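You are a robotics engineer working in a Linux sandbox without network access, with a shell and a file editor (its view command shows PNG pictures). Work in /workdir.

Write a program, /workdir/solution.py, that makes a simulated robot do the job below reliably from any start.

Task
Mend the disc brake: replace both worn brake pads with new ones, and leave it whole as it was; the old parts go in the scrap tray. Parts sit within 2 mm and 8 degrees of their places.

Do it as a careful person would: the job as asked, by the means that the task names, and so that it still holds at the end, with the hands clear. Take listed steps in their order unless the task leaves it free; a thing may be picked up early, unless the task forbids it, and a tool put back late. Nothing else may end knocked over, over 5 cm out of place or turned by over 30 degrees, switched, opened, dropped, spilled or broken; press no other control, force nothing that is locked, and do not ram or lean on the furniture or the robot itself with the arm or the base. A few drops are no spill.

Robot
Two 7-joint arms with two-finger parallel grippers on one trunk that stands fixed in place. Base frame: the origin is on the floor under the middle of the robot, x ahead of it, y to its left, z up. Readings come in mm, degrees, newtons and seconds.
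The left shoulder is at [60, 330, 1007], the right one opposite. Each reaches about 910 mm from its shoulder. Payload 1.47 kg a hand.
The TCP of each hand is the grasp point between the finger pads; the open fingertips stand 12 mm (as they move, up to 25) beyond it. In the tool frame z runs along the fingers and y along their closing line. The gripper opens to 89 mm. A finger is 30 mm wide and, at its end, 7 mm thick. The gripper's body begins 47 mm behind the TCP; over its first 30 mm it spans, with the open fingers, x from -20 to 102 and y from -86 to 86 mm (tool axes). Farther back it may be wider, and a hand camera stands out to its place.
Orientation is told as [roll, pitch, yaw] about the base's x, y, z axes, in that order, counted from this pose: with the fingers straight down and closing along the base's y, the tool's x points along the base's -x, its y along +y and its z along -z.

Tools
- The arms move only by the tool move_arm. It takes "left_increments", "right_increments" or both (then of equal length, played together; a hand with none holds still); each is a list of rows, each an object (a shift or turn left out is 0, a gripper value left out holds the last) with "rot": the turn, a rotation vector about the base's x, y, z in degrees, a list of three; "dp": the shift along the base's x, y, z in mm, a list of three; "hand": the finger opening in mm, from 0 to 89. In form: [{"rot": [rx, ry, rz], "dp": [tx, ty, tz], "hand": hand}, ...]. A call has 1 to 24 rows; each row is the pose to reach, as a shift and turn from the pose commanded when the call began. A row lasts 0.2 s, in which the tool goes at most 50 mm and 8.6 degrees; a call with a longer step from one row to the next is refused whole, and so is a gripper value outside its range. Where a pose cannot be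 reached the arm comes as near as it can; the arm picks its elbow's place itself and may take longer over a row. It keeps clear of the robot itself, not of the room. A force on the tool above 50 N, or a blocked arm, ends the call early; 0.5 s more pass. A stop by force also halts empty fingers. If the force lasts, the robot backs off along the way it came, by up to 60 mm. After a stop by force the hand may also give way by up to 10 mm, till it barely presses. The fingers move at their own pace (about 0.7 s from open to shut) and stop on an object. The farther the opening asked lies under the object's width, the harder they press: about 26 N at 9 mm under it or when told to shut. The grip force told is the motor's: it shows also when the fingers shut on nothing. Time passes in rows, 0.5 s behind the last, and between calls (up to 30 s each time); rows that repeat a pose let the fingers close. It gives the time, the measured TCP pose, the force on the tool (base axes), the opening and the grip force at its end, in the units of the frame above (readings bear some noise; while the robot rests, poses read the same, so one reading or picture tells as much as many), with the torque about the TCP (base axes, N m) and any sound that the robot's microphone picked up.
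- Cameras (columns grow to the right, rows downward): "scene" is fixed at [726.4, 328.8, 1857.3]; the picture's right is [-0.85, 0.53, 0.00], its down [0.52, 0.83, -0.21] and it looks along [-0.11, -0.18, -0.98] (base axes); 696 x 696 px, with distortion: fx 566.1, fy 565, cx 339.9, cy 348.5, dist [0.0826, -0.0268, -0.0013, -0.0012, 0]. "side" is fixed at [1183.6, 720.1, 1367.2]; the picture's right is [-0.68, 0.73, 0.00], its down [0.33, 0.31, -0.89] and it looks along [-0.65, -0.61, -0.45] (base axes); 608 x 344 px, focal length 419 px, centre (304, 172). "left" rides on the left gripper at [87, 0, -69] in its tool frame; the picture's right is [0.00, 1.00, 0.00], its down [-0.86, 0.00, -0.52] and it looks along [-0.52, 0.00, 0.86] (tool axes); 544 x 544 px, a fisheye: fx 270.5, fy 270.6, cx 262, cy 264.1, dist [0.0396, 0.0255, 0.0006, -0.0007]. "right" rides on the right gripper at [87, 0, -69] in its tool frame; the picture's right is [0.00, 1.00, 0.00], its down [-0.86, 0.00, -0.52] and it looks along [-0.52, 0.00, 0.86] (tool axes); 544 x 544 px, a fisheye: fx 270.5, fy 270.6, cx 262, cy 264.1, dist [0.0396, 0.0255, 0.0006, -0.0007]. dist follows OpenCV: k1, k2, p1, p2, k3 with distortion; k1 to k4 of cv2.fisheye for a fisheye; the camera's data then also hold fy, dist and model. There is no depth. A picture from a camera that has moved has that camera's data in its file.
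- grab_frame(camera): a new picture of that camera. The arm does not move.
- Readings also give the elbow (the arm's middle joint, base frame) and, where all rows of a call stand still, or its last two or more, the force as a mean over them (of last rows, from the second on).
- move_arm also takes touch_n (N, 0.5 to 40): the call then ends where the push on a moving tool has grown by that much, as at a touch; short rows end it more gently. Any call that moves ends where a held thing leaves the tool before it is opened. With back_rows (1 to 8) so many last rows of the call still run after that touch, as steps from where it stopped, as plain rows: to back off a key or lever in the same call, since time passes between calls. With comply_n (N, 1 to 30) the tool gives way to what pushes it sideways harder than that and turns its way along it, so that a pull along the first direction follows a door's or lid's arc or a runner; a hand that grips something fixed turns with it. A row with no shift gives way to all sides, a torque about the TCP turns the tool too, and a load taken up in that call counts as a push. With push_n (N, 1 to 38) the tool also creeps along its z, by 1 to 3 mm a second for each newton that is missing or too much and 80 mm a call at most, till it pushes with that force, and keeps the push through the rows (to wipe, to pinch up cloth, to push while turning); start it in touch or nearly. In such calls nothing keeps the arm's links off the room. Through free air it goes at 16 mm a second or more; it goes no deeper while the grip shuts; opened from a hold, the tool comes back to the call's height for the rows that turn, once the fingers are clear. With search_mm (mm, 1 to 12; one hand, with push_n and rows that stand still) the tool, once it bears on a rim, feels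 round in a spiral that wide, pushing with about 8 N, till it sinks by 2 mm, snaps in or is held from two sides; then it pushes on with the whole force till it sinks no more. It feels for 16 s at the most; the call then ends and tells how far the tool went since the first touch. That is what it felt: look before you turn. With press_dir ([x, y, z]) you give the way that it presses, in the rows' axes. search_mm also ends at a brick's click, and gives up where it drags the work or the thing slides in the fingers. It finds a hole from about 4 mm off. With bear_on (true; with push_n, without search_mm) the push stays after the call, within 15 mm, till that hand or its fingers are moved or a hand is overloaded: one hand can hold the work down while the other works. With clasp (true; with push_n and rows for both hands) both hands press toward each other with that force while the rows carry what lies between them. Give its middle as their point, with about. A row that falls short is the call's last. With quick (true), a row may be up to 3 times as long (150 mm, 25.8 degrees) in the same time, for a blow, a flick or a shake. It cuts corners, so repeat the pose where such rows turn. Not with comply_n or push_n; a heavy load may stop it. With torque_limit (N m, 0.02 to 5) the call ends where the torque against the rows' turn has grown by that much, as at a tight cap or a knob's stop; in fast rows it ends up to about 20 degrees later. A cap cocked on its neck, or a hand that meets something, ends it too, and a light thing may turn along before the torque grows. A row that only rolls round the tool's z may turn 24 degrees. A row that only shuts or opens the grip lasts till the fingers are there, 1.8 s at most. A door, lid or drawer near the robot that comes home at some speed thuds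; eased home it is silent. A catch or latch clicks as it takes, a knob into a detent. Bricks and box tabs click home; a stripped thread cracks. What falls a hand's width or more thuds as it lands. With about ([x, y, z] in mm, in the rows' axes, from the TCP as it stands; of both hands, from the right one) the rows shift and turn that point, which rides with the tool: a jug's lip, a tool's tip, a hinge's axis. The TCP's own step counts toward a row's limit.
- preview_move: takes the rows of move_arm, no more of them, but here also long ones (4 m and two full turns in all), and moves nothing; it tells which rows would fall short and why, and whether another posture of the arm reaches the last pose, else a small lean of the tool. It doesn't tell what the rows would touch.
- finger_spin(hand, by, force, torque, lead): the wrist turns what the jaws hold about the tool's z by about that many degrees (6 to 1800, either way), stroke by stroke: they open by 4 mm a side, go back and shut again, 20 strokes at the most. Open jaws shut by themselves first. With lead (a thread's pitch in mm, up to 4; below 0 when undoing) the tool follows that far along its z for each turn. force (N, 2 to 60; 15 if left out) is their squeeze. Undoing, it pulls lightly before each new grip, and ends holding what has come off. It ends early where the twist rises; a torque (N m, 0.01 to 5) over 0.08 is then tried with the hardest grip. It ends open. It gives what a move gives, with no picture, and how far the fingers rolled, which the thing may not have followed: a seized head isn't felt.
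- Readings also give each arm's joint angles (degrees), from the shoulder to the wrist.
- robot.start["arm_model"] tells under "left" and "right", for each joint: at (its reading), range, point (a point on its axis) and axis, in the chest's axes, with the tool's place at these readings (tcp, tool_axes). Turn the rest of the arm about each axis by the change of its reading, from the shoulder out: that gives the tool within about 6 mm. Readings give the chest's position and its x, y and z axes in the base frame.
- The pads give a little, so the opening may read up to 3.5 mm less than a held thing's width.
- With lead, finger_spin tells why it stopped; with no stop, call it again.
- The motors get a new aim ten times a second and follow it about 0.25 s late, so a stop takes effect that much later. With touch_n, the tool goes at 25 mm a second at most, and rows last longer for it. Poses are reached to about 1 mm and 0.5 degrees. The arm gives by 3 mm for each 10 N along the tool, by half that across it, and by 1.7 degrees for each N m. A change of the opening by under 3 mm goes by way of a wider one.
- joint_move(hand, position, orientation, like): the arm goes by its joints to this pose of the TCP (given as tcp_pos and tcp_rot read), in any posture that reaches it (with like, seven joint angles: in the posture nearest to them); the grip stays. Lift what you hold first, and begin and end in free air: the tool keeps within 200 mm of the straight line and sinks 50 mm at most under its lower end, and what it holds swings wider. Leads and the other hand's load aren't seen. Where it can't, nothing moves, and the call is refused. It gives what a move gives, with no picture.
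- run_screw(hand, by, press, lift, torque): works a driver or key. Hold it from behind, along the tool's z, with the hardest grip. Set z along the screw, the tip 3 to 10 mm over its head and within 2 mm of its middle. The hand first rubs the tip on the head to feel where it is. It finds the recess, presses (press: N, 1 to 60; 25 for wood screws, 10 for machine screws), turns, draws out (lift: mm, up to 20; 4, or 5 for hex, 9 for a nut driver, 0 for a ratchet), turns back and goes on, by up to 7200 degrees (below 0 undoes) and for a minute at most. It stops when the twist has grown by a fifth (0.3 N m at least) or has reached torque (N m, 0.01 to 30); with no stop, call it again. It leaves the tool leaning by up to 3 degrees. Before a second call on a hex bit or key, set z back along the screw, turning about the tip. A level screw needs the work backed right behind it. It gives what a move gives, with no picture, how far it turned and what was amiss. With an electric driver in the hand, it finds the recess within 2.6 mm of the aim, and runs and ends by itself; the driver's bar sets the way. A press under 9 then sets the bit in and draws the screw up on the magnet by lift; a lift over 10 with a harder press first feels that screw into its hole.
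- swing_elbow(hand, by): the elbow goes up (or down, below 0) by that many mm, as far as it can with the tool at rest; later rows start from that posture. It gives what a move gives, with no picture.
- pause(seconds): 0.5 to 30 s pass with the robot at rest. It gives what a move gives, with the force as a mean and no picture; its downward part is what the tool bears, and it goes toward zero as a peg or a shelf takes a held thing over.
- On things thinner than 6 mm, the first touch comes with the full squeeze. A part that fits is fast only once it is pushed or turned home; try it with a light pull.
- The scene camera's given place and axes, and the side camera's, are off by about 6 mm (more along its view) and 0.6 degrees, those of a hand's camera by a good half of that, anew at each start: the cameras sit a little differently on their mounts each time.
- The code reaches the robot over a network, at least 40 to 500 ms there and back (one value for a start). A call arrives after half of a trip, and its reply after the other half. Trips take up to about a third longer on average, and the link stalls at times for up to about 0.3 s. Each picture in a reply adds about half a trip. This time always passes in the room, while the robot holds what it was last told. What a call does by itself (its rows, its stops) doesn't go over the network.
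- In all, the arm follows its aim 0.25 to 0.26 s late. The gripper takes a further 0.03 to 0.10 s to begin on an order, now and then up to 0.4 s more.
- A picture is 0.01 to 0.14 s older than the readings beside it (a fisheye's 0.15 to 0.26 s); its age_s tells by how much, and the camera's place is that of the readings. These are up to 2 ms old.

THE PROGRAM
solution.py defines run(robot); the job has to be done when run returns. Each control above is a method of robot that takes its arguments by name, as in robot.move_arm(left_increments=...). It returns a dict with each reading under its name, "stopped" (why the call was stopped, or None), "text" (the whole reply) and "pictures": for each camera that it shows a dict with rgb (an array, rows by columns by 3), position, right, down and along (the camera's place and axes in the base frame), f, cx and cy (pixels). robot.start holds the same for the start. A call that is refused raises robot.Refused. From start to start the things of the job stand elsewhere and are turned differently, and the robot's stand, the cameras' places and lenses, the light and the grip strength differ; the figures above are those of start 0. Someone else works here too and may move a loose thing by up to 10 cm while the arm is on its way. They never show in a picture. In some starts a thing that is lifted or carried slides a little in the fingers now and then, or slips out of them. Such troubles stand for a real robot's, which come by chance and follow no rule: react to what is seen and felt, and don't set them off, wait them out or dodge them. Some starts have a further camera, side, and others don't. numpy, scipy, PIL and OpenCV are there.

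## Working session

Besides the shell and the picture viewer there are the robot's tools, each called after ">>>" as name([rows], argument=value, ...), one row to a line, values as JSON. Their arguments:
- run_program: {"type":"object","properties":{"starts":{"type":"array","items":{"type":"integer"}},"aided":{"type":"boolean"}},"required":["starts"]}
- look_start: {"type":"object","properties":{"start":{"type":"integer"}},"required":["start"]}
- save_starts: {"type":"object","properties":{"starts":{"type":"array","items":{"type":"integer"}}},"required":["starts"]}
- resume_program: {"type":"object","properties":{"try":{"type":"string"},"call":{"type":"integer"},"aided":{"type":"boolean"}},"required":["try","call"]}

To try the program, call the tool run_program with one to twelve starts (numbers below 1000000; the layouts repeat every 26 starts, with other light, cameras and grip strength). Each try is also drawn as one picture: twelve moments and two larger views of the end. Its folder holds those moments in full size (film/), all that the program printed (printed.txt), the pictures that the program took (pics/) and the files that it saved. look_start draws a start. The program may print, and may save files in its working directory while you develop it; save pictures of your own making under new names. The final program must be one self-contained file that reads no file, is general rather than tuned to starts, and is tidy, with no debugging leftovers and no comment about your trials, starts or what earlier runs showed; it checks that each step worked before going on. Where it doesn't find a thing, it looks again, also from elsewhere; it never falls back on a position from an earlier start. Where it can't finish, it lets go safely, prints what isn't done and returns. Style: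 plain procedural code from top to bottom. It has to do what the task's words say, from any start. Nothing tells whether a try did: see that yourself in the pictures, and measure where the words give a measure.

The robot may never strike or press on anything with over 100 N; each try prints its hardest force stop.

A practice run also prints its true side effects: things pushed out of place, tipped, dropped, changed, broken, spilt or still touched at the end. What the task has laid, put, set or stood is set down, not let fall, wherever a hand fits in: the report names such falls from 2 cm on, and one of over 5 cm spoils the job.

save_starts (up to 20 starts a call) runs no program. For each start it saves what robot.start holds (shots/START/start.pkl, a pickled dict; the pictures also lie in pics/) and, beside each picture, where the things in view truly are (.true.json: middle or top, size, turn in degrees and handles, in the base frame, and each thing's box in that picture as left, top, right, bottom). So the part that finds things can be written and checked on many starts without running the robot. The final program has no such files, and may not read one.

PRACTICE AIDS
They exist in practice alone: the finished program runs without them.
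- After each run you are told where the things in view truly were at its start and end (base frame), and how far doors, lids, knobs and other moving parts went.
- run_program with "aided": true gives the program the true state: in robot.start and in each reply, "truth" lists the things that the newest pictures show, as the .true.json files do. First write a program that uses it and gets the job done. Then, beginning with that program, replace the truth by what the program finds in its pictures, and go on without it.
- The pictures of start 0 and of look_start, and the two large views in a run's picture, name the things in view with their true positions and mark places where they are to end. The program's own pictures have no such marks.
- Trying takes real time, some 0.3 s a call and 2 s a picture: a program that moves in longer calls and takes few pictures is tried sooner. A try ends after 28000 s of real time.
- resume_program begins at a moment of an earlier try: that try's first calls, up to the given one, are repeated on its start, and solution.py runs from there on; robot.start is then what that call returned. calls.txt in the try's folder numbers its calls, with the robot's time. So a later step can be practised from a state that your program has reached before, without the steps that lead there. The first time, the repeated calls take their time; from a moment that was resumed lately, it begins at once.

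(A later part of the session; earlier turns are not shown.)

```bash
cd /workdir; ls; wc -l src/*.py main.py; cat mk.sh dbg.sh; cat tail_dbg.py
```

```text
ba.py
base.py
brown.pkl
dbg.sh
dev.py
efit.py
kin.py
lib.py
m003.npy
m006.npy
main.py
mk.sh
o0
o1
p0.pkl
p1.pkl
pics
runs
shots
solution.py
src
start0
t1.py
t10.py
t11.py
t12.py
t13.py
t14.py
t15.py
t16.py
t17.py
t18.py
t19.py
t2.py
t20.py
t21.py
t22.py
t23.py
t24.py
t25.py
t26.py
t27.py
t28.py
t29.py
t3.py
t30.py
t31.py
t32.py
t33.py
t34.py
t35.py
t36.py
t37.py
t38.py
t4.py
t5.py
t6.py
t7.py
t8.py
t9.py
tail_base.py
tail_collect.py
tail_dbg.py
tail_hand.py
v
   138 src/a_geometry.py
   102 src/b_shapes.py
   112 src/c_arm.py
   168 src/d_move.py
   155 src/e_pictures.py
   158 src/f_find.py
    86 src/g_survey.py
   146 src/h_parts.py
   227 src/i_plan.py
   232 src/j_handle.py
   101 src/k_run.py
  1625 main.py
  3250 total
#!/bin/bash
cat /workdir/src/[a-y]_*.py > /workdir/main.py
#!/bin/bash
cd /workdir; ./mk.sh; cat main.py tail_dbg.py > solution.py; python3 -c "import solution"


import pickle, time, sys
np.set_printoptions(precision=2,suppress=True,linewidth=200)
LOG=[];TR={}
def _t(): return '%6.1f'%world['readings']['t']
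def _B(P):
    return inverse(world['brake'])@P
def _pd(P):
    L=_B(P);return '%s x%s z%s'%(L[:3,3].round(2),L[:3,0].round(2),L[:3,2].round(3))
def _slim(v): return {k:x for k,x in v.items() if k not in('tone','log')}
def _snap(): 
    import copy
    return copy.deepcopy({k:(v if k!='readings' else {a:b for a,b in v.items() if a!='pictures'}) for k,v in world.items() if k not in('robot','dbg','survey')})
def _wrap(name,after=None,before=None):
    f=globals()[name]
    def g(*a,**k):
        if before: before(*a,**k)
        t0=time.process_time();r=f(*a,**k)
        if after: after(r,time.process_time()-t0,*a,**k)
        return r
    globals()[name]=g
def _slide(r,dt,hand,target,**k):
    R=world['readings'];heard=[l for l in R['text'].split('\n') if 'heard' in l]
    if 'brake' in world and (not r or heard or k.get('opening',99)<opening_of(hand)-2 or VERB):
        e=world['brake'][:3,:3].T@(tool_pose(hand)[:3,3]-target[:3,3])
        print(_t(),'   slide',_B(tool_pose(hand))[:3,3],'err',e,'F',(world['brake'][:3,:3].T@R[hand+'_contact_force']).round(1),'w',opening_of(hand),R[hand+'_gripper_force'],k.get('touch_n',''),('T' if "row's line" in R['stopped'] else R['stopped'][:200]) if not r else '',*heard)
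VERB=False
_wrap('slide',_slide)
def _gd(name,g):
    gr=PARTS[name]['grips'];T=g['tool']
    k=min([k for k in range(len(gr)) if abs(2*gr[k,3,1]-g['width'])<.01],key=lambda k:length(carry(inverse(T),gr[k,:3,3])-[0,0,20]))
    G=inverse(np.vstack([gr[k,:3],[0,0,0,1]]))@T;c=inverse(G)[:3,3]
    return 'g%d th%d%s b%.0f a%.0f'%(k,round(np.degrees(np.arctan2(-G[0,2],-G[2,2]))),'f' if G[1,1]<0 else '',tip_length(g['width'])-c[2],c[0])
_wrap('next_transfer',lambda r,dt,name,place,whim:print(_t(),'PLAN',name,'->',r[1]['seat']['place'],r[1]['hand'],_gd(name,r[1]['grasp']),_pd(r[1]['seat']['pose']),'cpu%.0f'%dt))
def _fit(r,dt,name,views,frames,mounting,freedom,doubt):
    P=r[0]@mounting
    LOG.append(dict(kind='locate' if all(freedom) else 'hold',name=name,views=[_slim(v) for v in views],pose=P,quality=r[1],world=_snap()))
    if all(freedom): print(_t(),'  locate',name,_pd(P),'q%.2f cpu%.0f'%(r[1],dt))
    else:
        d=difference(np.eye(4),inverse(frames[0])@r[0]);lead=PARTS[name]['lead']
        print(_t(),'  hold',name,d[0],'rot%.1f'%d[1][1],'lead',world['brake'][:3,:3].T@(carry(P,lead)-carry(frames[0]@mounting,lead)),'q%.2f q0 %.2f cpu%.0f'%(r[1],world['dbg'][0],dt))
_wrap('fit_part',_fit)
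def _shows(r,dt,name,view,pose):
    LOG.append(dict(kind='shows',name=name,views=[_slim(view)],pose=pose,quality=r,world=_snap()));print(_t(),'  shows',name,'%.2f'%r)
_wrap('shows',_shows)
def _so(r,dt,name,view,seat):
    LOG.append(dict(kind='out',name=name,views=[_slim(view)],pose=seat['pose'],quality=r,world=_snap()));print(_t(),'  stands out',name,r)
_wrap('stands_out',_so)
_wrap('follow_tray',lambda r,dt:print(_t(),'TRAY MOVED',_pd(world['tray'])))
_wrap('survey',lambda r,dt,v:print(_t(),'SURVEY',world['best hand'],world['brake'][:3,3],[(n,None if world[n] is None else _B(world[n])[:2,3].round()) for n in FINDERS],'cpu%.0f'%dt))
_run=run
class _Proxy:
    def __init__(s,r): s.r=r
    def __getattr__(s,k): return getattr(s.r,k)
    def joint_move(s,**k):
        try: return s.r.joint_move(**k)
        except s.r.Refused as e: print(_t(),'REFUSED',joints_of(k['hand']).round(),np.round(k['like']),e);raise
def run(robot):
    try: _run(_Proxy(robot))
    finally:
        print('END',_t())
        pickle.dump(dict(log=LOG,world=_snap(),survey=[_slim(v) for v in world.get('survey',[])]),open('log.pkl','wb'))
```

```bash
cd /workdir; cat src/a_geometry.py src/b_shapes.py src/c_arm.py
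```

```text
"""Mend the disc brake: pin and spacer out, worn pads to the scrap tray, new pads, spacer and pin in.

Lengths are mm, angles degrees, forces newtons. A pose is a 4x4 matrix. A box is a pose whose last
row holds its half sizes; every solid is a stack of boxes.
"""
import itertools

import cv2
import numpy as np
from scipy.ndimage import gaussian_filter
from scipy.optimize import least_squares
from scipy.sparse.csgraph import dijkstra
from scipy.spatial.transform import Rotation

X, Y, Z = np.eye(3)
HANDS = ("left", "right")
world = {}


class Trouble(Exception):
    """A step did not work."""


# ---------------------------------------------------------------- poses and boxes

def shift(x, y=0.0, z=0.0):
    poses = np.tile(np.eye(4), np.broadcast(x, y, z).shape + (1, 1))
    poses[..., 0, 3], poses[..., 1, 3], poses[..., 2, 3] = x, y, z
    return poses


def turn(axis, degrees=1.0):
    vectors = np.radians(np.asarray(degrees, float))[..., None] * np.asarray(axis, float)
    poses = np.tile(np.eye(4), (vectors.size // 3, 1, 1))
    poses[:, :3, :3] = Rotation.from_rotvec(vectors.reshape(-1, 3)).as_matrix()
    return poses.reshape(vectors.shape[:-1] + (4, 4))


def nudge(values):
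    """Pose from three shifts and a rotation vector."""
    values = np.asarray(values, float)
    return shift(values[..., 0], values[..., 1], values[..., 2]) @ turn(values[..., 3:6])


def inverse(poses):
    return np.linalg.inv(poses)


def carry(pose, points):
    return np.asarray(points, float) @ np.swapaxes(pose[..., :3, :3], -1, -2) + (
        pose[:3, 3] if pose.ndim == 2 else pose[..., None, :3, 3])


def difference(first, second):
    """Shift and rotation vector, in base axes, that lead from the first pose to the second."""
    rotation = second[..., :3, :3] @ np.swapaxes(first[..., :3, :3], -1, -2)
    vector = Rotation.from_matrix(rotation.reshape(-1, 3, 3)).as_rotvec(degrees=True)
    return second[..., :3, 3] - first[..., :3, 3], vector.reshape(rotation.shape[:-1])


def length(vectors):
    return np.linalg.norm(vectors, axis=-1)


def unit(vectors):
    return vectors / (length(vectors)[..., None] + 1e-12)


def combinations(*choices):
    """One array for each list of choices, running through all their combinations."""
    return np.array(list(itertools.product(*choices)), float).T


def solid(*spans):
    """Boxes from rows of (x0, x1, y0, y1, z0, z1)."""
    spans = np.array(spans, float).reshape(-1, 3, 2)
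    boxes = shift(*spans.mean(2).T)
    boxes[:, 3, :3] = np.abs(spans[..., 1] - spans[..., 0]) / 2
    return boxes


def placed(poses, boxes):
    moved = np.empty(np.broadcast_shapes(poses[..., None, :, :].shape, boxes.shape))
    moved[..., :3, :] = poses[..., None, :3, :3] @ boxes[..., :3, :]
    moved[..., :3, 3] += poses[..., None, :3, 3]
    moved[..., 3, :] = boxes[..., 3, :]
    return moved


def grown(boxes, margin):
    boxes = boxes.copy()
    boxes[..., 3, :3] += margin
    return boxes


def join(*solids):
    return np.concatenate([np.empty((0, 4, 4)), *solids])


def clearance(moving, fixed, enough=30.0):
    """Least gap between each of the moving solids and the fixed one, by separating axes."""
    gaps = np.full(len(moving), float(enough))
    local = np.einsum("nkc,mca->nkma", moving[..., :3, 3], fixed[:, :3, :3], optimize=True)
    local -= np.einsum("mc,mca->ma", fixed[:, :3, 3], fixed[:, :3, :3])
    apart = length(np.maximum(np.abs(local) - fixed[:, 3, :3], 0))
    n, k, m = np.nonzero(apart < length(moving[..., 3, :3])[..., None] + enough)
    t, ha, hb = local[n, k, m], fixed[m, 3, :3], moving[n, k, 3, :3]
    R = np.swapaxes(fixed[m, :3, :3], 1, 2) @ moving[n, k, :3, :3]
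    A = np.abs(R)
    best = (np.abs(t) - ha - (A * hb[:, None]).sum(2)).max(1)
    best = np.maximum(best, (np.abs((t[..., None] * R).sum(1)) - hb - (A * ha[..., None]).sum(1)).max(1))
    near = best < enough
    n, t, ha, hb, R, A, best = (a[near] for a in (n, t, ha, hb, R, A, best))
    one, two = [1, 2, 0], [2, 0, 1]
    across = (np.abs(t[:, two, None] * R[:, one] - t[:, one, None] * R[:, two])
              - ha[:, one, None] * A[:, two] - ha[:, two, None] * A[:, one]
              - hb[:, None, one] * A[:, :, two] - hb[:, None, two] * A[:, :, one])
    across = np.where(A < 0.999, across / np.sqrt(np.maximum(1 - R * R, 1e-6)), -np.inf)
    np.minimum.at(gaps, n, np.maximum(best, across.max((1, 2), initial=-np.inf)))
    return gaps


def trace(origins, directions, boxes):
    """Where each ray enters and leaves each box, in lengths of its direction."""
    enter, leave = -np.inf, np.inf
    for k in range(3):
        axis, half = boxes[:, :3, k], boxes[:, 3, k]
        start = origins @ axis.T - (boxes[:, :3, 3] * axis).sum(1)
        rate = 1 / (directions @ axis.T + 1e-9)
        middle, spread = -start * rate, half * np.abs(rate)
        enter, leave = np.maximum(enter, middle - spread), np.minimum(leave, middle + spread)
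    return enter, leave


def hidden(points, eye, boxes):
    enter, leave = trace(points, eye - points, grown(boxes, -0.15))
    return ((enter < leave) & (leave > 0) & (enter < 1)).any(-1)


# ---------------------------------------------------------------- what the things look like
# The brake's x is the way the pin goes in.

def rod(start, end, radius):
    return join(*placed(turn(X, [0, 45, 90, 135]), solid((start, end, -radius, radius, -0.41 * radius, 0.41 * radius))))


def spots(spacing, *spans):
    """Points spread evenly through the spans."""
    points = []
    for span in np.array(spans, float).reshape(-1, 3, 2):
        counts = np.maximum(np.round((span[:, 1] - span[:, 0]) / spacing), 1)
        points.append(combinations(*[low + (np.arange(n) + 0.5) / n * (high - low) for (low, high), n in zip(span, counts)]).T)
    return np.concatenate(points)


def pattern(*patches):
    """Points and their colours from pairs of a colour and its points."""
    return (np.concatenate([points for _, points in patches]),
            np.concatenate([np.tile(np.log(np.array(colour) + 8.0), (len(points), 1)) for colour, points in patches]))


def around(x, y, width):
    return [(-x - width, x + width, y, y + width, 0, 0), (-x - width, x + width, -y - width, -y, 0, 0),
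            (x, x + width, -y, y, 0, 0), (-x - width, -x, -y, y, 0, 0)]


BENCH_HEIGHT = 820.0
TALLEST, CLUTTER = 275.0, 32.0
WOOD, GREY, RED, NAVY = (190, 155, 110), (100, 100, 105), (210, 50, 45), (55, 75, 115)
YELLOW, GREEN, PAPER, WHITE = (195, 150, 30), (35, 85, 30), (195, 180, 160), (235, 230, 225)

BRAKE = join(*placed(shift(0.0, np.array([-40, 40])) @ turn(Y, -90), rod(8, 70, 8.5)),
             solid((-35, 35, -65, 65, 0, 8), (6.5, 20.5, -27.5, 27.5, 63, 88), (-20.5, -6.5, -27.5, 27.5, 63, 88),
                   (-9, 9, 17.5, 50, 63, 88), (-9, 9, -50, -17.5, 63, 88),
                   (6.5, 18, -5.7, 5.7, 88, 101), (-18, -6.5, -5.7, 5.7, 88, 101)))
RACK = solid((-154, 24, -44, 44, 0, 8),
             (-90, -86, -19.5, 19.5, 8, 19), (-81.2, -77.2, -19.5, 19.5, 8, 23.2),
             (-46, -42, -19.5, 19.5, 8, 19), (-37.2, -33.2, -19.5, 19.5, 8, 23.2),
             (-1, 3, -17.6, 17.6, 8, 27), (6.6, 10.6, -17.6, 17.6, 8, 27),
             (-142, -136.3, -11.7, 11.7, 8, 16.4), (-142, -136.3, 6.3, 11.7, 15, 18.2), (-142, -136.3, -11.7, -6.3, 15, 18.2),
             (-120, -114.3, -11.7, 11.7, 8, 19.8), (-120, -114.3, 2.4, 8, 19, 22.4), (-120, -114.3, -8, -2.4, 19, 22.4))
RACK_BESIDE_BRAKE = shift(0.0, -125.0)
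BOLTS = {"brake": combinations((-27, 27), (-57, 57), [8.3]).T, "rack": combinations((-147, 17), (-37, 37), [8.3]).T}
TRAY = solid((-55, 55, -40, 40, 0, 4), (-55, 55, 37, 40, 0, 30), (-55, 55, -40, -37, 0, 30),
             (52, 55, -40, 40, 0, 30), (-55, -52, -40, 40, 0, 30))
TRAY_LOOKS = solid((-55, 55, -37, 37, 0, 30), (-52, 52, -40, 40, 0, 30))
BOARD = shift(0.0, 0.0, 3.0) @ turn(X, -30)
LEAFLET = join(placed(BOARD, solid((-218, 218, -8, 14, 0, 312))), solid((-215, 215, -5, 198, 0, 5), (-160, 160, 110, 198, 0, 190)))
BOTTLE = placed(turn(Y, -90), join(rod(0, 165, 44), rod(165, 228, 68)))
FURNITURE = {"brake": BRAKE, "rack": RACK, "tray": TRAY, "leaflet": LEAFLET, "bottle": BOTTLE}
TRUNK = solid((-130, 140, -420, 420, -400, -262), (-80, 20, -45, 45, -262, 600))

BRAKE_PATTERN = pattern((RED, spots(6, (-6, 6, -13, 13, 126, 126))), (NAVY, spots(10, (-33, 33, -62, 62, 8, 8))),
                        (WOOD, spots(12, (-50, -38, -68, 80, 0, 0), (38, 50, -68, 80, 0, 0), (-38, 38, 68, 80, 0, 0))))
RACK_PATTERN = pattern((GREY, spots(10, *around(75, 30, 10)) + [-65, -125, 8]), (WOOD, spots(10, *around(93, 48, 10)) + [-65, -125, 0]))
TRAY_PATTERN = pattern((YELLOW, spots(10, (-52, 52, -37, 37, 4, 4), *np.array(around(50, 35, 4)) + [0, 0, 0, 0, 28, 28])),
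                       (WOOD, spots(10, *around(60, 45, 12))))
BOTTLE_PATTERN = pattern((GREEN, spots(8, (-14, 14, -14, 14, 84, 124), (-8, 8, -8, 8, 124, 150))), (YELLOW, spots(5, (-7, 7, -7, 7, 166, 176))),
                         (WHITE, spots(6, (-9, 9, -9, 9, 198, 220))), (PAPER, spots(16, *around(45, 45, 16)) + [0, 0, 110]))
DRAWINGS = [(-190, -78, 160, 200), (-168, -100, 200, 250), (-52, 52, 20, 55), (-32, 32, 55, 122), (72, 195, 30, 97),
            (-35, 35, 150, 175), (-20, 20, 175, 232), (100, 168, 148, 172), (113, 155, 172, 232),
            (-175, -95, 20, 48), (-160, -108, 48, 100)]
SHEET = spots(16, (-208, 208, 0, 0, 0, 296))
INK = np.array([(SHEET[:, 0] > a) & (SHEET[:, 0] < b) & (SHEET[:, 2] > c) & (SHEET[:, 2] < d) for a, b, c, d in DRAWINGS])
LEAFLET_PATTERN = pattern(((35, 42, 58), carry(BOARD, SHEET[INK[:5].any(0)])), ((105, 105, 108), carry(BOARD, SHEET[INK[5:].any(0)])),
                          (PAPER, carry(BOARD, SHEET[~INK.any(0)])))


def pad(colour, thickness, clear):
    plate, head, lining = (0, 1.6, -17, 17, 0, 33), (0, 11.5, -17, 17, 32, 42), (-thickness, 1, -14.5, 14.5, 1.5, 17.5)
    fins = [(0, 11.5, y - 1, y + 1, 32, 42) for y in np.linspace(-16, 16, 8)]
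    grips = join(solid(head), placed(turn(X, 90), solid(*[(2.5, 11.5, 32, 42, y - 6, y + 6) for y in (0, -10, 10)])),
                 placed(turn(Z, -90), solid((-11, 11, 0, 11.5, 32, 42))), solid((0, 1.6, -17, 17, 18, 30), (-1, 1.6, -17, 17, 4, 16)),
                 placed(turn(X, 90), solid((-1, 1.6, 0, 42, -8, 8))))
    return dict(kind="pad", colour=colour, coloured=2, grain=2.5, clear=clear, grips=grips, lead=(0, 0, 0), rests=(-95, 73),
                boxes=solid(plate, head, lining), looks=grown(solid(plate, lining, (0, 2.4, -17, 17, 32, 42), *fins), -0.15))


# For each part: the first few of its boxes have its colour, which is sampled by the grain; looks is the shape whose edges
# are fitted, and clear the score of a good fit; grips are the blocks that the fingers may take across their y, the best
# first; lead is the point that goes in first, and rests are the leans about y at which the part lies still.
BLADE = (-1.4, 1.4, -13, 13, 0, 39)
PARTS = {"first new pad": pad("blue", 2.4, 0.65), "second new pad": pad("blue", 2.4, 0.65),
         "first worn pad": pad("brown", 1.0, 0.5), "second worn pad": pad("brown", 1.0, 0.5),
         "spacer": dict(kind="spacer", colour="red", coloured=2, grain=2.0, clear=0.6, lead=(0, 0, 0), rests=(-82, 82),
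                        boxes=solid(BLADE, (-7, 7, -14, 14, 38, 52)), looks=solid(BLADE, (-6.5, 6.5, -13.7, 13.7, 37.8, 51.7)),
                        grips=join(solid((-6, 6, -14, 14, 39, 51)), placed(turn(Z, 90), solid((-11, 11, -7, 7, 39, 51))))),
         "pin": dict(kind="pin", colour="yellow", coloured=4, grain=1.5, clear=0.5, lead=(33, 0, 0), rests=(6,),
                     boxes=join(rod(-11.6, 0, 5.2), solid((0, 35, -1.9, 1.9, -1.9, 1.9))),
                     looks=join(rod(-11.3, 0, 5.25), rod(-1, 35, 1.05)), grips=solid((-12, 0, -5.5, 5.5, -2.4, 2.4)))}
NEW_PADS, WORN_PADS = list(PARTS)[:2], list(PARTS)[2:4]

# For each fixture and kind of part: the seated poses, the way out of them, and the steps in which to feel for the opening.
EITHER_WAY = turn(Z, [0, 180])
SEATS = {("brake", "pad"): (EITHER_WAY @ shift(4.2, 0, 70), 45 * Z, (0.55 * X, 0.6 * Y)),
         ("brake", "spacer"): (EITHER_WAY @ shift(0, 0, 74), 42 * Z, (0.5 * X, 0.6 * Y)),
         ("brake", "pin"): (shift([-17.5], 0, 95), -40 * X, (0.6 * Z, 0.6 * Y)),
         ("rack", "pad"): (join(*[shift(x, 0, 8.3) @ EITHER_WAY @ shift(0.4) for x in (-83.6, -39.6)]), 20 * Z, (0.45 * X, 0 * Y)),
         ("rack", "spacer"): (shift(4.8, 0, 8.1) @ EITHER_WAY, 24 * Z, (0.45 * X, 0 * Y)),
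         ("rack", "pin"): (shift([-133], 0, 22.1), 10 * Z, (0 * X, 0.7 * Y))}

# ---------------------------------------------------------------- the arms

def tip_length(opening):
    """How far the fingertips stand beyond the TCP."""
    return np.sqrt(55.0 ** 2 - (opening / 2 - 9) ** 2) - 29.7


def gripper(opening, widest=0.0):
    """The hand in the tool frame, fingers first, with the room that they sweep when they open to widest."""
    tip, inner, outer = tip_length(opening), opening / 2, max(opening, widest) / 2
    finger = [(12.5, 7, tip - 11, tip), (15, 7, tip - 11, tip - 2.5), (15, 13, tip - 40, tip - 11), (15, 15, -47, tip - 40)]
    knuckle = placed(shift(0, outer + 22, tip - 65.5) @ turn(X, -38), solid((-7, 7, -24, 24, -16, 16)))
    return join(solid(*[(-x, x, side * inner, side * (outer + y), z0, z1) for x, y, z0, z1 in finger for side in (-1, 1)]),
                *placed(EITHER_WAY, knuckle),
                solid((-20, 27, -52, 52, -62, -46), (-29, 32, -53, 53, -90, -62), (-38, 38, -52, 52, -160, -90),
                      (-48, 48, -48, 48, -300, -150), (-58, -28, -20, 20, -120, -79),
                      (70, 111, -22, 22, -97, -60), (34, 85, -16, 16, -125, -85)))


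def link(start, end, across, half_width, half_depth, overhang):
    along = unit(end - start)
    across = unit(across - along * (across @ along))
    box = shift(*(start + end) / 2)
    box[:3, :3] = np.stack([along, across, np.cross(along, across)], 1)
    box[3, :3] = length(end - start) / 2 + overhang, half_width, half_depth
    return box


def build_arm(model, chest):
    points, axes = carry(chest, model["point"]), unit(np.array(model["axis"]) @ chest[:3, :3].T)
    twists = np.zeros((7, 4, 4))
    twists[:, :3, :3] = np.cross(np.eye(3), axes[:, None])
    twists[:, :3, 3] = np.cross(points, axes)
    tool = shift(*model["tcp"])
    tool[:3, :3] = Rotation.from_matrix(np.array(model["tool_axes"]).T).as_matrix()
    tool = chest @ tool
    shoulder, elbow, wrist = points[[1, 3, 5]]
    forearm, bend = axes[4] * ((wrist - elbow) @ axes[4]), wrist + 27 * np.sign(shoulder[1]) * axes[5]
    links = np.array([link(shoulder, elbow, axes[3], 105, 70, 50), link(wrist - forearm, wrist - forearm / 2, axes[3], 85, 60, 50),
                      link(bend - forearm / 2, bend, axes[5], 78, 48, 22), link(bend, bend + forearm / 99, axes[5], 78, 24, 44)])
    limits = np.array(model["range"]) + [10, -10]
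    limits[3] = 37, 160
    return dict(at=np.array(model["at"]), limits=limits, points=points, axes=axes,
                twists=twists, tool=tool, links=links, mount=np.zeros(6), calibrated=False, holds=None)


def link_frames(hand, joints):
    arm = world[hand]
    angles = np.radians(joints - arm["at"])[..., None, None]
    frames = np.eye(4) + np.sin(angles) * arm["twists"] + (1 - np.cos(angles)) * (arm["twists"] @ arm["twists"])
    for i in range(1, 7):
        frames[:, i] = frames[:, i - 1] @ frames[:, i]
    return frames


def tool_at(hand, joints):
    return link_frames(hand, joints)[:, 6] @ world[hand]["tool"]


def arm_boxes(hand, joints):
    frames = link_frames(hand, joints)[:, [2, 3, 4, 4]]
    return placed(frames, world[hand]["links"][:, None])[:, :, 0]


def solve(hand, targets, joints, steps, level_elbow=0):
    """Joint angles for the targets, by least change from those given, and whether each is reached within limits.

    During the first level_elbow steps the elbow is drawn up over the line from shoulder to wrist.
    """
    arm, joints = world[hand], np.array(joints, float)
    for step in range(steps + 1):
        frames = link_frames(hand, joints)
        tools = frames[:, 6] @ arm["tool"]
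        offset, twist = difference(tools, targets)
        error = np.hstack([offset, 200 * np.radians(twist)])
        if step == steps:
            break
        axes = (frames[..., :3, :3] @ arm["axes"][..., None])[..., 0]
        points = (frames[..., :3, :3] @ arm["points"][..., None])[..., 0] + frames[..., :3, 3]
        rates = np.concatenate([np.cross(axes, tools[:, None, :3, 3] - points), 200 * axes], 2)
        wish = -np.radians(joints) * np.eye(7)[2] * (step < level_elbow)
        error -= (wish[..., None] * rates).sum(1)
        gram = np.swapaxes(rates, 1, 2) @ rates + 60 * np.eye(6)
        change = np.degrees(wish + (rates @ np.linalg.solve(gram, error[..., None]))[..., 0])
        joints += change * np.minimum(1, 25 / (np.abs(change).max(1, keepdims=True) + 1e-9))
        if step < level_elbow:
            joints[:, 6] = (joints[:, 6] + 180) % 360 - 180
    return joints, (length(error) < 0.5) & (limit_margin(hand, joints) > 0)


def limit_margin(hand, joints):
    low, high = world[hand]["limits"].T
    return np.minimum(joints - low, high - joints).min(1)


def postures(hand, targets):
    """The elbow-up posture for each tool pose, and whether there is one."""
    arm = world[hand]
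    to_wrist = carry(targets, [[0, 0, -247]])[:, 0] - arm["points"][0]
    joints = np.tile([0.0, 10, 0, 90, 0, 70, 0], (len(targets), 1))
    joints[:, 0] = np.degrees(np.arctan2(to_wrist[:, 1], to_wrist[:, 0])) * np.sign(arm["axes"][0, 2])
    frames = link_frames(hand, joints)[:, 6]
    joints[:, 6] = (difference(frames @ arm["tool"], targets)[1] * (frames[:, :3, :3] @ arm["axes"][6])).sum(1)
    joints, reached = solve(hand, targets, joints, 16, level_elbow=12)
    return joints, reached & (np.abs(joints[:, 2]) < 45) & (np.abs(joints[:, 4]) < 130)


def arm_clearance(hand, joints, load, fixed, enough=30.0):
    """Least gap between the fixed solid and the arm with the load, which is given in the tool frame."""
    return clearance(np.concatenate([arm_boxes(hand, joints), placed(tool_at(hand, joints), load)], 1), fixed, enough)
```

```bash
cd /workdir; cat src/d_move.py src/e_pictures.py
```

```text
# ---------------------------------------------------------------- moving

DOWNWARD = np.diag([-1.0, 1.0, -1.0, 1.0])
FREE_AIR = 10.0


def tool_pose(hand):
    pose = shift(*world["readings"][hand + "_tcp_pos"])
    pose[:3, :3] = Rotation.from_euler("xyz", world["readings"][hand + "_tcp_rot"], degrees=True).as_matrix()
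    return pose @ DOWNWARD


def opening_of(hand):
    return world["readings"][hand + "_gripper_width"]


def joints_of(hand):
    return np.array(world["readings"][hand + "_joint angles"], float)


def whole_arm(hand):
    return join(arm_boxes(hand, joints_of(hand)[None])[0], placed(tool_pose(hand), gripper(opening_of(hand))))


def part_boxes(name):
    return PARTS[name]["boxes"]


def holder_of(name):
    return next((hand for hand in HANDS if world[hand]["holds"] == name), None)


def surroundings(without=()):
    """Everything that is known to be on the bench, and the bench itself."""
    things = [placed(world[name], boxes) for name, boxes in FURNITURE.items()
              if world.get(name) is not None and name not in without]
    things += [placed(pose, part_boxes(name)) for name, pose in world["parts"].items()
               if name not in without and not holder_of(name)]
    return join(solid((-2000, 2000, -2000, 2000, 0, world["bench"])), *things)


def no_go(without=()):
    """What a travelling arm keeps clear of: the known things, the trunk, and the layer in which unknown things may lie."""
    layer = solid((200, 2000, -2000, 2000, 0, world["bench"] + (CLUTTER if world["surveyed"] else TALLEST)))
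    return join(surroundings(without), placed(world["chest"], TRUNK), layer)


def other_hand(hand):
    return HANDS[1 - HANDS.index(hand)]


def obstacles(hand):
    return join(no_go(), grown(whole_arm(other_hand(hand)), 25))


def load_of(hand):
    """The hand and what it holds, in the tool frame."""
    name = world[hand]["holds"]
    return join(gripper(opening_of(hand)), placed(inverse(world[hand]["grasp"]["tool"]), part_boxes(name)) if name else join())


def slide(hand, target, step=25.0, opening=None, rest=2, **options):
    """Move the tool straight to the target, step mm a row, and rest there. True if nothing stopped it."""
    while True:
        start = world[hand]["aim"]
        offset, twist = difference(start, target)
        count = int(max(1, np.ceil(length(offset) / step), np.ceil(length(twist) / 5)))
        shares = (np.minimum(np.arange(1, count + rest + 1), count) / count)[:24]
        rows = [{"dp": (share * offset).tolist(), "rot": (share * twist).tolist()} for share in shares]
        if opening is not None:
            rows = [dict(row, hand=float(opening)) for row in rows]
        world["readings"] = world["robot"].move_arm(**{hand + "_increments": rows}, **options)
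        stopped, share = world["readings"]["stopped"], shares[-1]
        if stopped:
            share = np.clip(difference(start, tool_pose(hand))[0] @ offset / (offset @ offset + 1e-9), 0, share)
        world[hand]["aim"] = shift(*start[:3, 3] + share * offset) @ turn(share * twist) @ shift(*-start[:3, 3]) @ start
        if stopped and "row's line" not in stopped:
            world[hand]["aim"] = tool_pose(hand)
        if stopped or share == 1:
            return not stopped


def set_opening(hand, opening):
    slide(hand, world[hand]["aim"], opening=opening, rest=1)


def hop_is_free(hand, start, end, load, fixed, margin, bow):
    joints = np.linspace(start, end, int(np.abs(end - start) @ [0.9, 0.9, 0.5, 0.7, 0.4, 0.4, 0.2]) + 3)
    path = tool_at(hand, joints)[:, :3, 3]
    if length(path - np.linspace(path[0], path[-1], len(path))).max() > bow or path[:, 2].min() < min(path[[0, -1], 2]) - 30:
        return False
    return all(arm_clearance(hand, some, load, fixed, margin + 1).min() >= margin for some in (joints[::5], joints))


def route(hand, goal, bow=120):
    """Postures that lead to the goal posture through free air, low and within bow of straight lines; or None.

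    A load is kept over the bench round the fixtures, as far as it can be.
    """
    start, load, fixed = joints_of(hand), load_of(hand), obstacles(hand)
    margin = min(FREE_AIR, arm_clearance(hand, np.array([start, goal]), load, fixed).min() - 1.5)
    share, rise, inward, sideways = combinations((0, 0.33, 0.67, 1), (0, 25, 55, 100, 160, 230, 300), (0, 90), (0, -90, 90))
    seeds = start + share[:, None] * (goal - start)
    tools = tool_at(hand, seeds)
    outward = unit((tools[:, :3, 3] - world[hand]["points"][0]) * [1, 1, 0])
    offsets = rise[:, None] * Z - inward[:, None] * outward + sideways[:, None] * np.cross(Z, outward)
    vias, reached = solve(hand, shift(*offsets.T) @ tools, seeds, 10)
    nodes = np.vstack([start, goal, vias[reached & (arm_clearance(hand, vias, load, fixed) > FREE_AIR + 3)]])
    places = tool_at(hand, nodes)[:, :3, 3]
    costs = length(places[:, None] - places) + np.abs(nodes[:, None] - nodes).max(2) / 2 + 60
    if world[hand]["holds"]:
        costs += 3 * length(np.maximum([-140, -160] - carry(inverse(world["brake"]), places)[:, :2], 0))
    free = set()
    for _ in range(1500):
        before = dijkstra(costs, indices=1, return_predecessors=True)[1]
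        if before[0] < 0:
            break
        path = [0]
        while path[-1] != 1:
            path.append(before[path[-1]])
        for a, b in zip(path, path[1:]):
            if (a, b) not in free and not hop_is_free(hand, nodes[a], nodes[b], load, fixed, margin, bow):
                costs[a, b] = costs[b, a] = np.inf
                break
            free.add((a, b))
        else:
            return nodes[path[1:]]
    return None


def hop(hand, joints, aim=None, halvings=3):
    """Go straight to the posture by the joints; a long or refused move is made in halves."""
    start, aim = joints_of(hand), tool_at(hand, joints[None])[0] if aim is None else aim
    angles = Rotation.from_matrix((aim @ DOWNWARD)[:3, :3]).as_euler("xyz", degrees=True)
    if np.abs(joints - start).max() < 160:
        try:
            reply = world["readings"] = world["robot"].joint_move(hand=hand, position=aim[:3, 3].tolist(),
                                                                  orientation=angles.tolist(), like=joints.tolist())
            world[hand]["aim"] = tool_pose(hand) if reply["stopped"] else aim
            if reply["stopped"]:
                raise Trouble("the %s arm was stopped on its way: %s" % (hand, reply["stopped"]))
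            return
        except world["robot"].Refused as refusal:
            if halvings <= 0:
                raise Trouble("the %s arm refused a move: %s" % (hand, refusal))
    hop(hand, (start + joints) / 2, None, halvings - 1)
    hop(hand, joints, aim, halvings - 1)


def travel(hand, goal, pose=None):
    """Bring the arm to the goal posture, whose tool pose may be given more exactly."""
    path = route(hand, goal, 35) if world[hand]["holds"] else None
    path = route(hand, goal) if path is None else path
    if path is None:
        raise Trouble("there is no free way for the %s arm" % hand)
    for joints in path[:-1]:
        hop(hand, joints)
    hop(hand, goal, pose)


def stand_by(hand):
    """Bring the hand up beside its shoulder, out of the other's way."""
    side = np.sign(world[hand]["points"][0, 1])
    pose = shift(*world[hand]["points"][0] + [230, 110 * side, 0]) @ turn(Z, 60 * side) @ DOWNWARD
    pose[2, 3] = world["bench"] + TALLEST + 100
    travel(hand, postures(hand, pose[None])[0][0])


# ---------------------------------------------------------------- pictures

def make_view(camera, picture):
    place = carry(tool_pose(camera), world[camera]["lens"]) if camera in HANDS else picture["position"]
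    view = dict(picture, camera=camera, given=shift(*place))
    axes = np.stack([picture["right"], picture["down"], picture["along"]], 1)
    view["given"][:3, :3] = Rotation.from_matrix(axes).as_matrix()
    view["focal"] = np.array([picture["f"], picture.get("fy", picture["f"])])
    view["centre"] = np.array([picture["cx"], picture["cy"]])
    view["tone"] = 16 * np.sqrt(picture["rgb"].astype(np.float32))
    view["log"] = np.log(cv2.GaussianBlur(picture["rgb"].astype(np.float32), (0, 0), 0.7) + 8)
    view["robot"] = join(*[placed(tool_pose(hand), gripper(opening_of(hand))[:11]) if hand == camera else whole_arm(hand)
                           for hand in HANDS])
    rows, columns = picture["rgb"].shape[:2]
    grid = combinations(range(2, rows, 4), range(2, columns, 4)).T[:, ::-1]
    free = ~covers(view, grid, view["robot"]) & (rays(view, grid) @ view["given"][:3, 2] > 0.42)
    view["free"] = cv2.resize(np.uint8(free).reshape(len(range(2, rows, 4)), -1), (columns, rows), interpolation=cv2.INTER_NEAREST)
    return view


def take_picture(camera):
    return make_view(camera, world["robot"].grab_frame(camera=camera)["pictures"][camera])


def eye_pose(view, mount=None):
    if view["camera"] not in HANDS:
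        return view["given"]
    return view["given"] @ nudge(world[view["camera"]]["mount"] if mount is None else mount)


def fisheye_radius(view, angle):
    return angle * np.polyval([*view["dist"][::-1], 1], angle ** 2)


def project(view, points, mount=None):
    """Pixels of points; those outside the lens's field land far off the picture."""
    local = carry(inverse(eye_pose(view, mount)), points)
    radius = length(local[..., :2])[..., None] + 1e-9
    angle = np.arctan2(radius, local[..., 2:])
    if view.get("model") == "fisheye":
        flat = local[..., :2] / radius * fisheye_radius(view, angle)
    else:
        k1, k2, p1, p2, k3 = view.get("dist", np.zeros(5))
        flat = local[..., :2] / radius * np.tan(np.minimum(angle, 1.05))
        square = (flat ** 2).sum(-1, keepdims=True)
        flat = flat * (np.polyval([k3, k2, k1, 1], square) + 2 * (flat @ [p2, p1])[..., None]) + square * [p2, p1]
        flat = np.where(angle < 1.05, flat, 99.0)
    return flat * view["focal"] + view["centre"]


def rays(view, pixels):
    flat = (np.asarray(pixels, float) - view["centre"]) / view["focal"]
    if view.get("model") == "fisheye":
        table = np.linspace(0, 1.5, 1500)
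        angle = np.interp(length(flat), fisheye_radius(view, table), table)[:, None]
        local = np.hstack([unit(flat) * np.sin(angle), np.cos(angle)])
    else:
        flat = cv2.undistortPoints(flat[:, None], np.eye(3), np.array(view.get("dist", np.zeros(5))))[:, 0]
        local = unit(np.hstack([flat, np.ones((len(flat), 1))]))
    return local @ eye_pose(view)[:3, :3].T


def on_level(view, pixels, height):
    """Where the pixels' rays meet a level plane."""
    eye, directions = eye_pose(view)[:3, 3], rays(view, pixels)
    return eye + directions * (height - eye[2]) / np.minimum(directions[:, 2:], -1e-3)


def inside(view, pixels, border=4):
    return ((pixels > border) & (pixels < np.array(view["rgb"].shape[1::-1]) - 1 - border)).all(-1)


def sample(image, pixels, how=cv2.INTER_LINEAR):
    count = pixels.size // 2
    table = np.resize(pixels.astype(np.float32), (count // 256 + 1, 256, 2)) if count else np.zeros((1, 1, 2), np.float32)
    values = cv2.remap(image, table, None, how, borderMode=cv2.BORDER_REPLICATE)
    return values.reshape((-1,) + image.shape[2:])[:count].reshape(pixels.shape[:-1] + image.shape[2:])


def box_points(boxes, index, where):
    chosen = boxes[index]
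    return (chosen[:, :3, :3] @ (where * chosen[:, 3, :3])[..., None])[..., 0] + chosen[:, :3, 3]


def outer_edges(boxes):
    """Spots along the solid's outer edges: their box, their place in it (-1 to 1) and the edge's axis."""
    index, where, axes = [], [], []
    for k, axis, corner in itertools.product(range(len(boxes)), range(3), itertools.product((-1, 1), repeat=2)):
        count = int(np.clip(boxes[k, 3, axis] * 1.3, 1, 14))
        for along in ((np.arange(count) + 0.5) / count - 0.5) * 1.6:
            index.append(k)
            where.append(np.insert(np.array(corner, float), axis, along))
            axes.append(axis)
    index, where, axes = np.array(index), np.array(where), np.array(axes)
    outer = np.ones(len(index), bool)
    for side in (1, 2):
        step = 0.3 * np.eye(3)[(axes + side) % 3] - 0.2 * np.eye(3)[(axes - side) % 3]
        beside = box_points(boxes, index, where * (1 + step / boxes[index, 3, :3]))
        local = np.einsum("nmc,mca->nma", beside[:, None] - boxes[:, :3, 3], boxes[:, :3, :3])
        outer &= ~(np.abs(local) < boxes[:, 3, :3]).all(2).any(1)
    return index[outer], where[outer], axes[outer]


def covers(view, pixels, boxes):
    enter, leave = trace(eye_pose(view)[:3, 3], rays(view, pixels), boxes)
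    return ((enter < leave) & (leave > 0)).any(1)


def outline(view, boxes, points, directions, others):
    """Which of the edge spots lie in sight on the solid's outline, with their pixels and normals."""
    pixels = project(view, points)
    normals = unit(project(view, points + 0.2 * directions) - pixels)[:, ::-1] * [-1, 1]
    shown = inside(view, pixels) & ~hidden(points, eye_pose(view)[:3, 3], join(boxes, others, view["robot"]))
    shown &= covers(view, pixels + 0.3 * normals, boxes) != covers(view, pixels - 0.3 * normals, boxes)
    return np.nonzero(shown)[0], pixels[shown], normals[shown]


def find_edges(view, pixels, normals, reach):
    """The picture's edge within reach of each pixel along its normal, and whether there is one."""
    tangents = normals[:, ::-1] * [-1, 1]
    offsets = np.arange(-reach - 1, reach + 1.01, 0.25)
    lines = pixels[:, None] + normals[:, None] * offsets[:, None]
    profile = sum(sample(view["tone"], lines + side * tangents[:, None], cv2.INTER_CUBIC) for side in (-1, 0, 1)) / 3
    slope, offsets = length(profile[:, 4:] - profile[:, :-4]), offsets[2:-2]
    best = (slope * np.exp(-0.5 * (offsets / reach) ** 2)).argmax(1)
    peak = slope[np.arange(len(best)), best]
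    weights = np.maximum(slope - 0.6 * peak[:, None], 0) * (np.abs(offsets - offsets[best, None]) < 1.3)
    offset = (weights @ offsets) / (weights.sum(1) + 1e-9)
    return pixels + normals * offset[:, None], (peak > 7) & (best > 0) & (best < len(offsets) - 1)


def fit_edges(views, model, values, stiffness, others, reaches=(4, 3, 2, 1.5, 1.5)):
    """Adjust values, each held back by its stiffness, till the edges of the boxes model(values) lie on those in the pictures.

    Returns the values and the share of the edges in view that were met.
    """
    first = values = np.array(values, float)
    index, where, axes = outer_edges(model(values))
    for reach in reaches:
        boxes, errors, rates, in_view = model(values), [], [], 0
        points = box_points(boxes, index, where)
        varied = np.array([box_points(model(values + step), index, where) for step in 0.1 * np.eye(len(values))])
        for view in views:
            shown, pixels, normals = outline(view, boxes, points, boxes[index, :3, axes], others)
            edges, found = find_edges(view, pixels, normals, reach)
            errors.append(((pixels - edges) * normals).sum(1)[found])
            rates.append(((project(view, varied[:, shown]) - pixels) * normals).sum(2)[:, found] / 0.1)
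            in_view += len(shown)
        errors, rates, change = np.concatenate(errors), np.hstack(rates), np.zeros(len(values))
        for _ in range(10):
            weighted = rates / (1 + (4 * (errors + change @ rates) / reach) ** 2)
            change = -np.linalg.solve(weighted @ rates.T + np.diag(stiffness), weighted @ errors + stiffness * (values - first))
        values = values + change
    return values, (np.abs(errors + change @ rates) < 0.6).sum() / max(in_view, 40)
```

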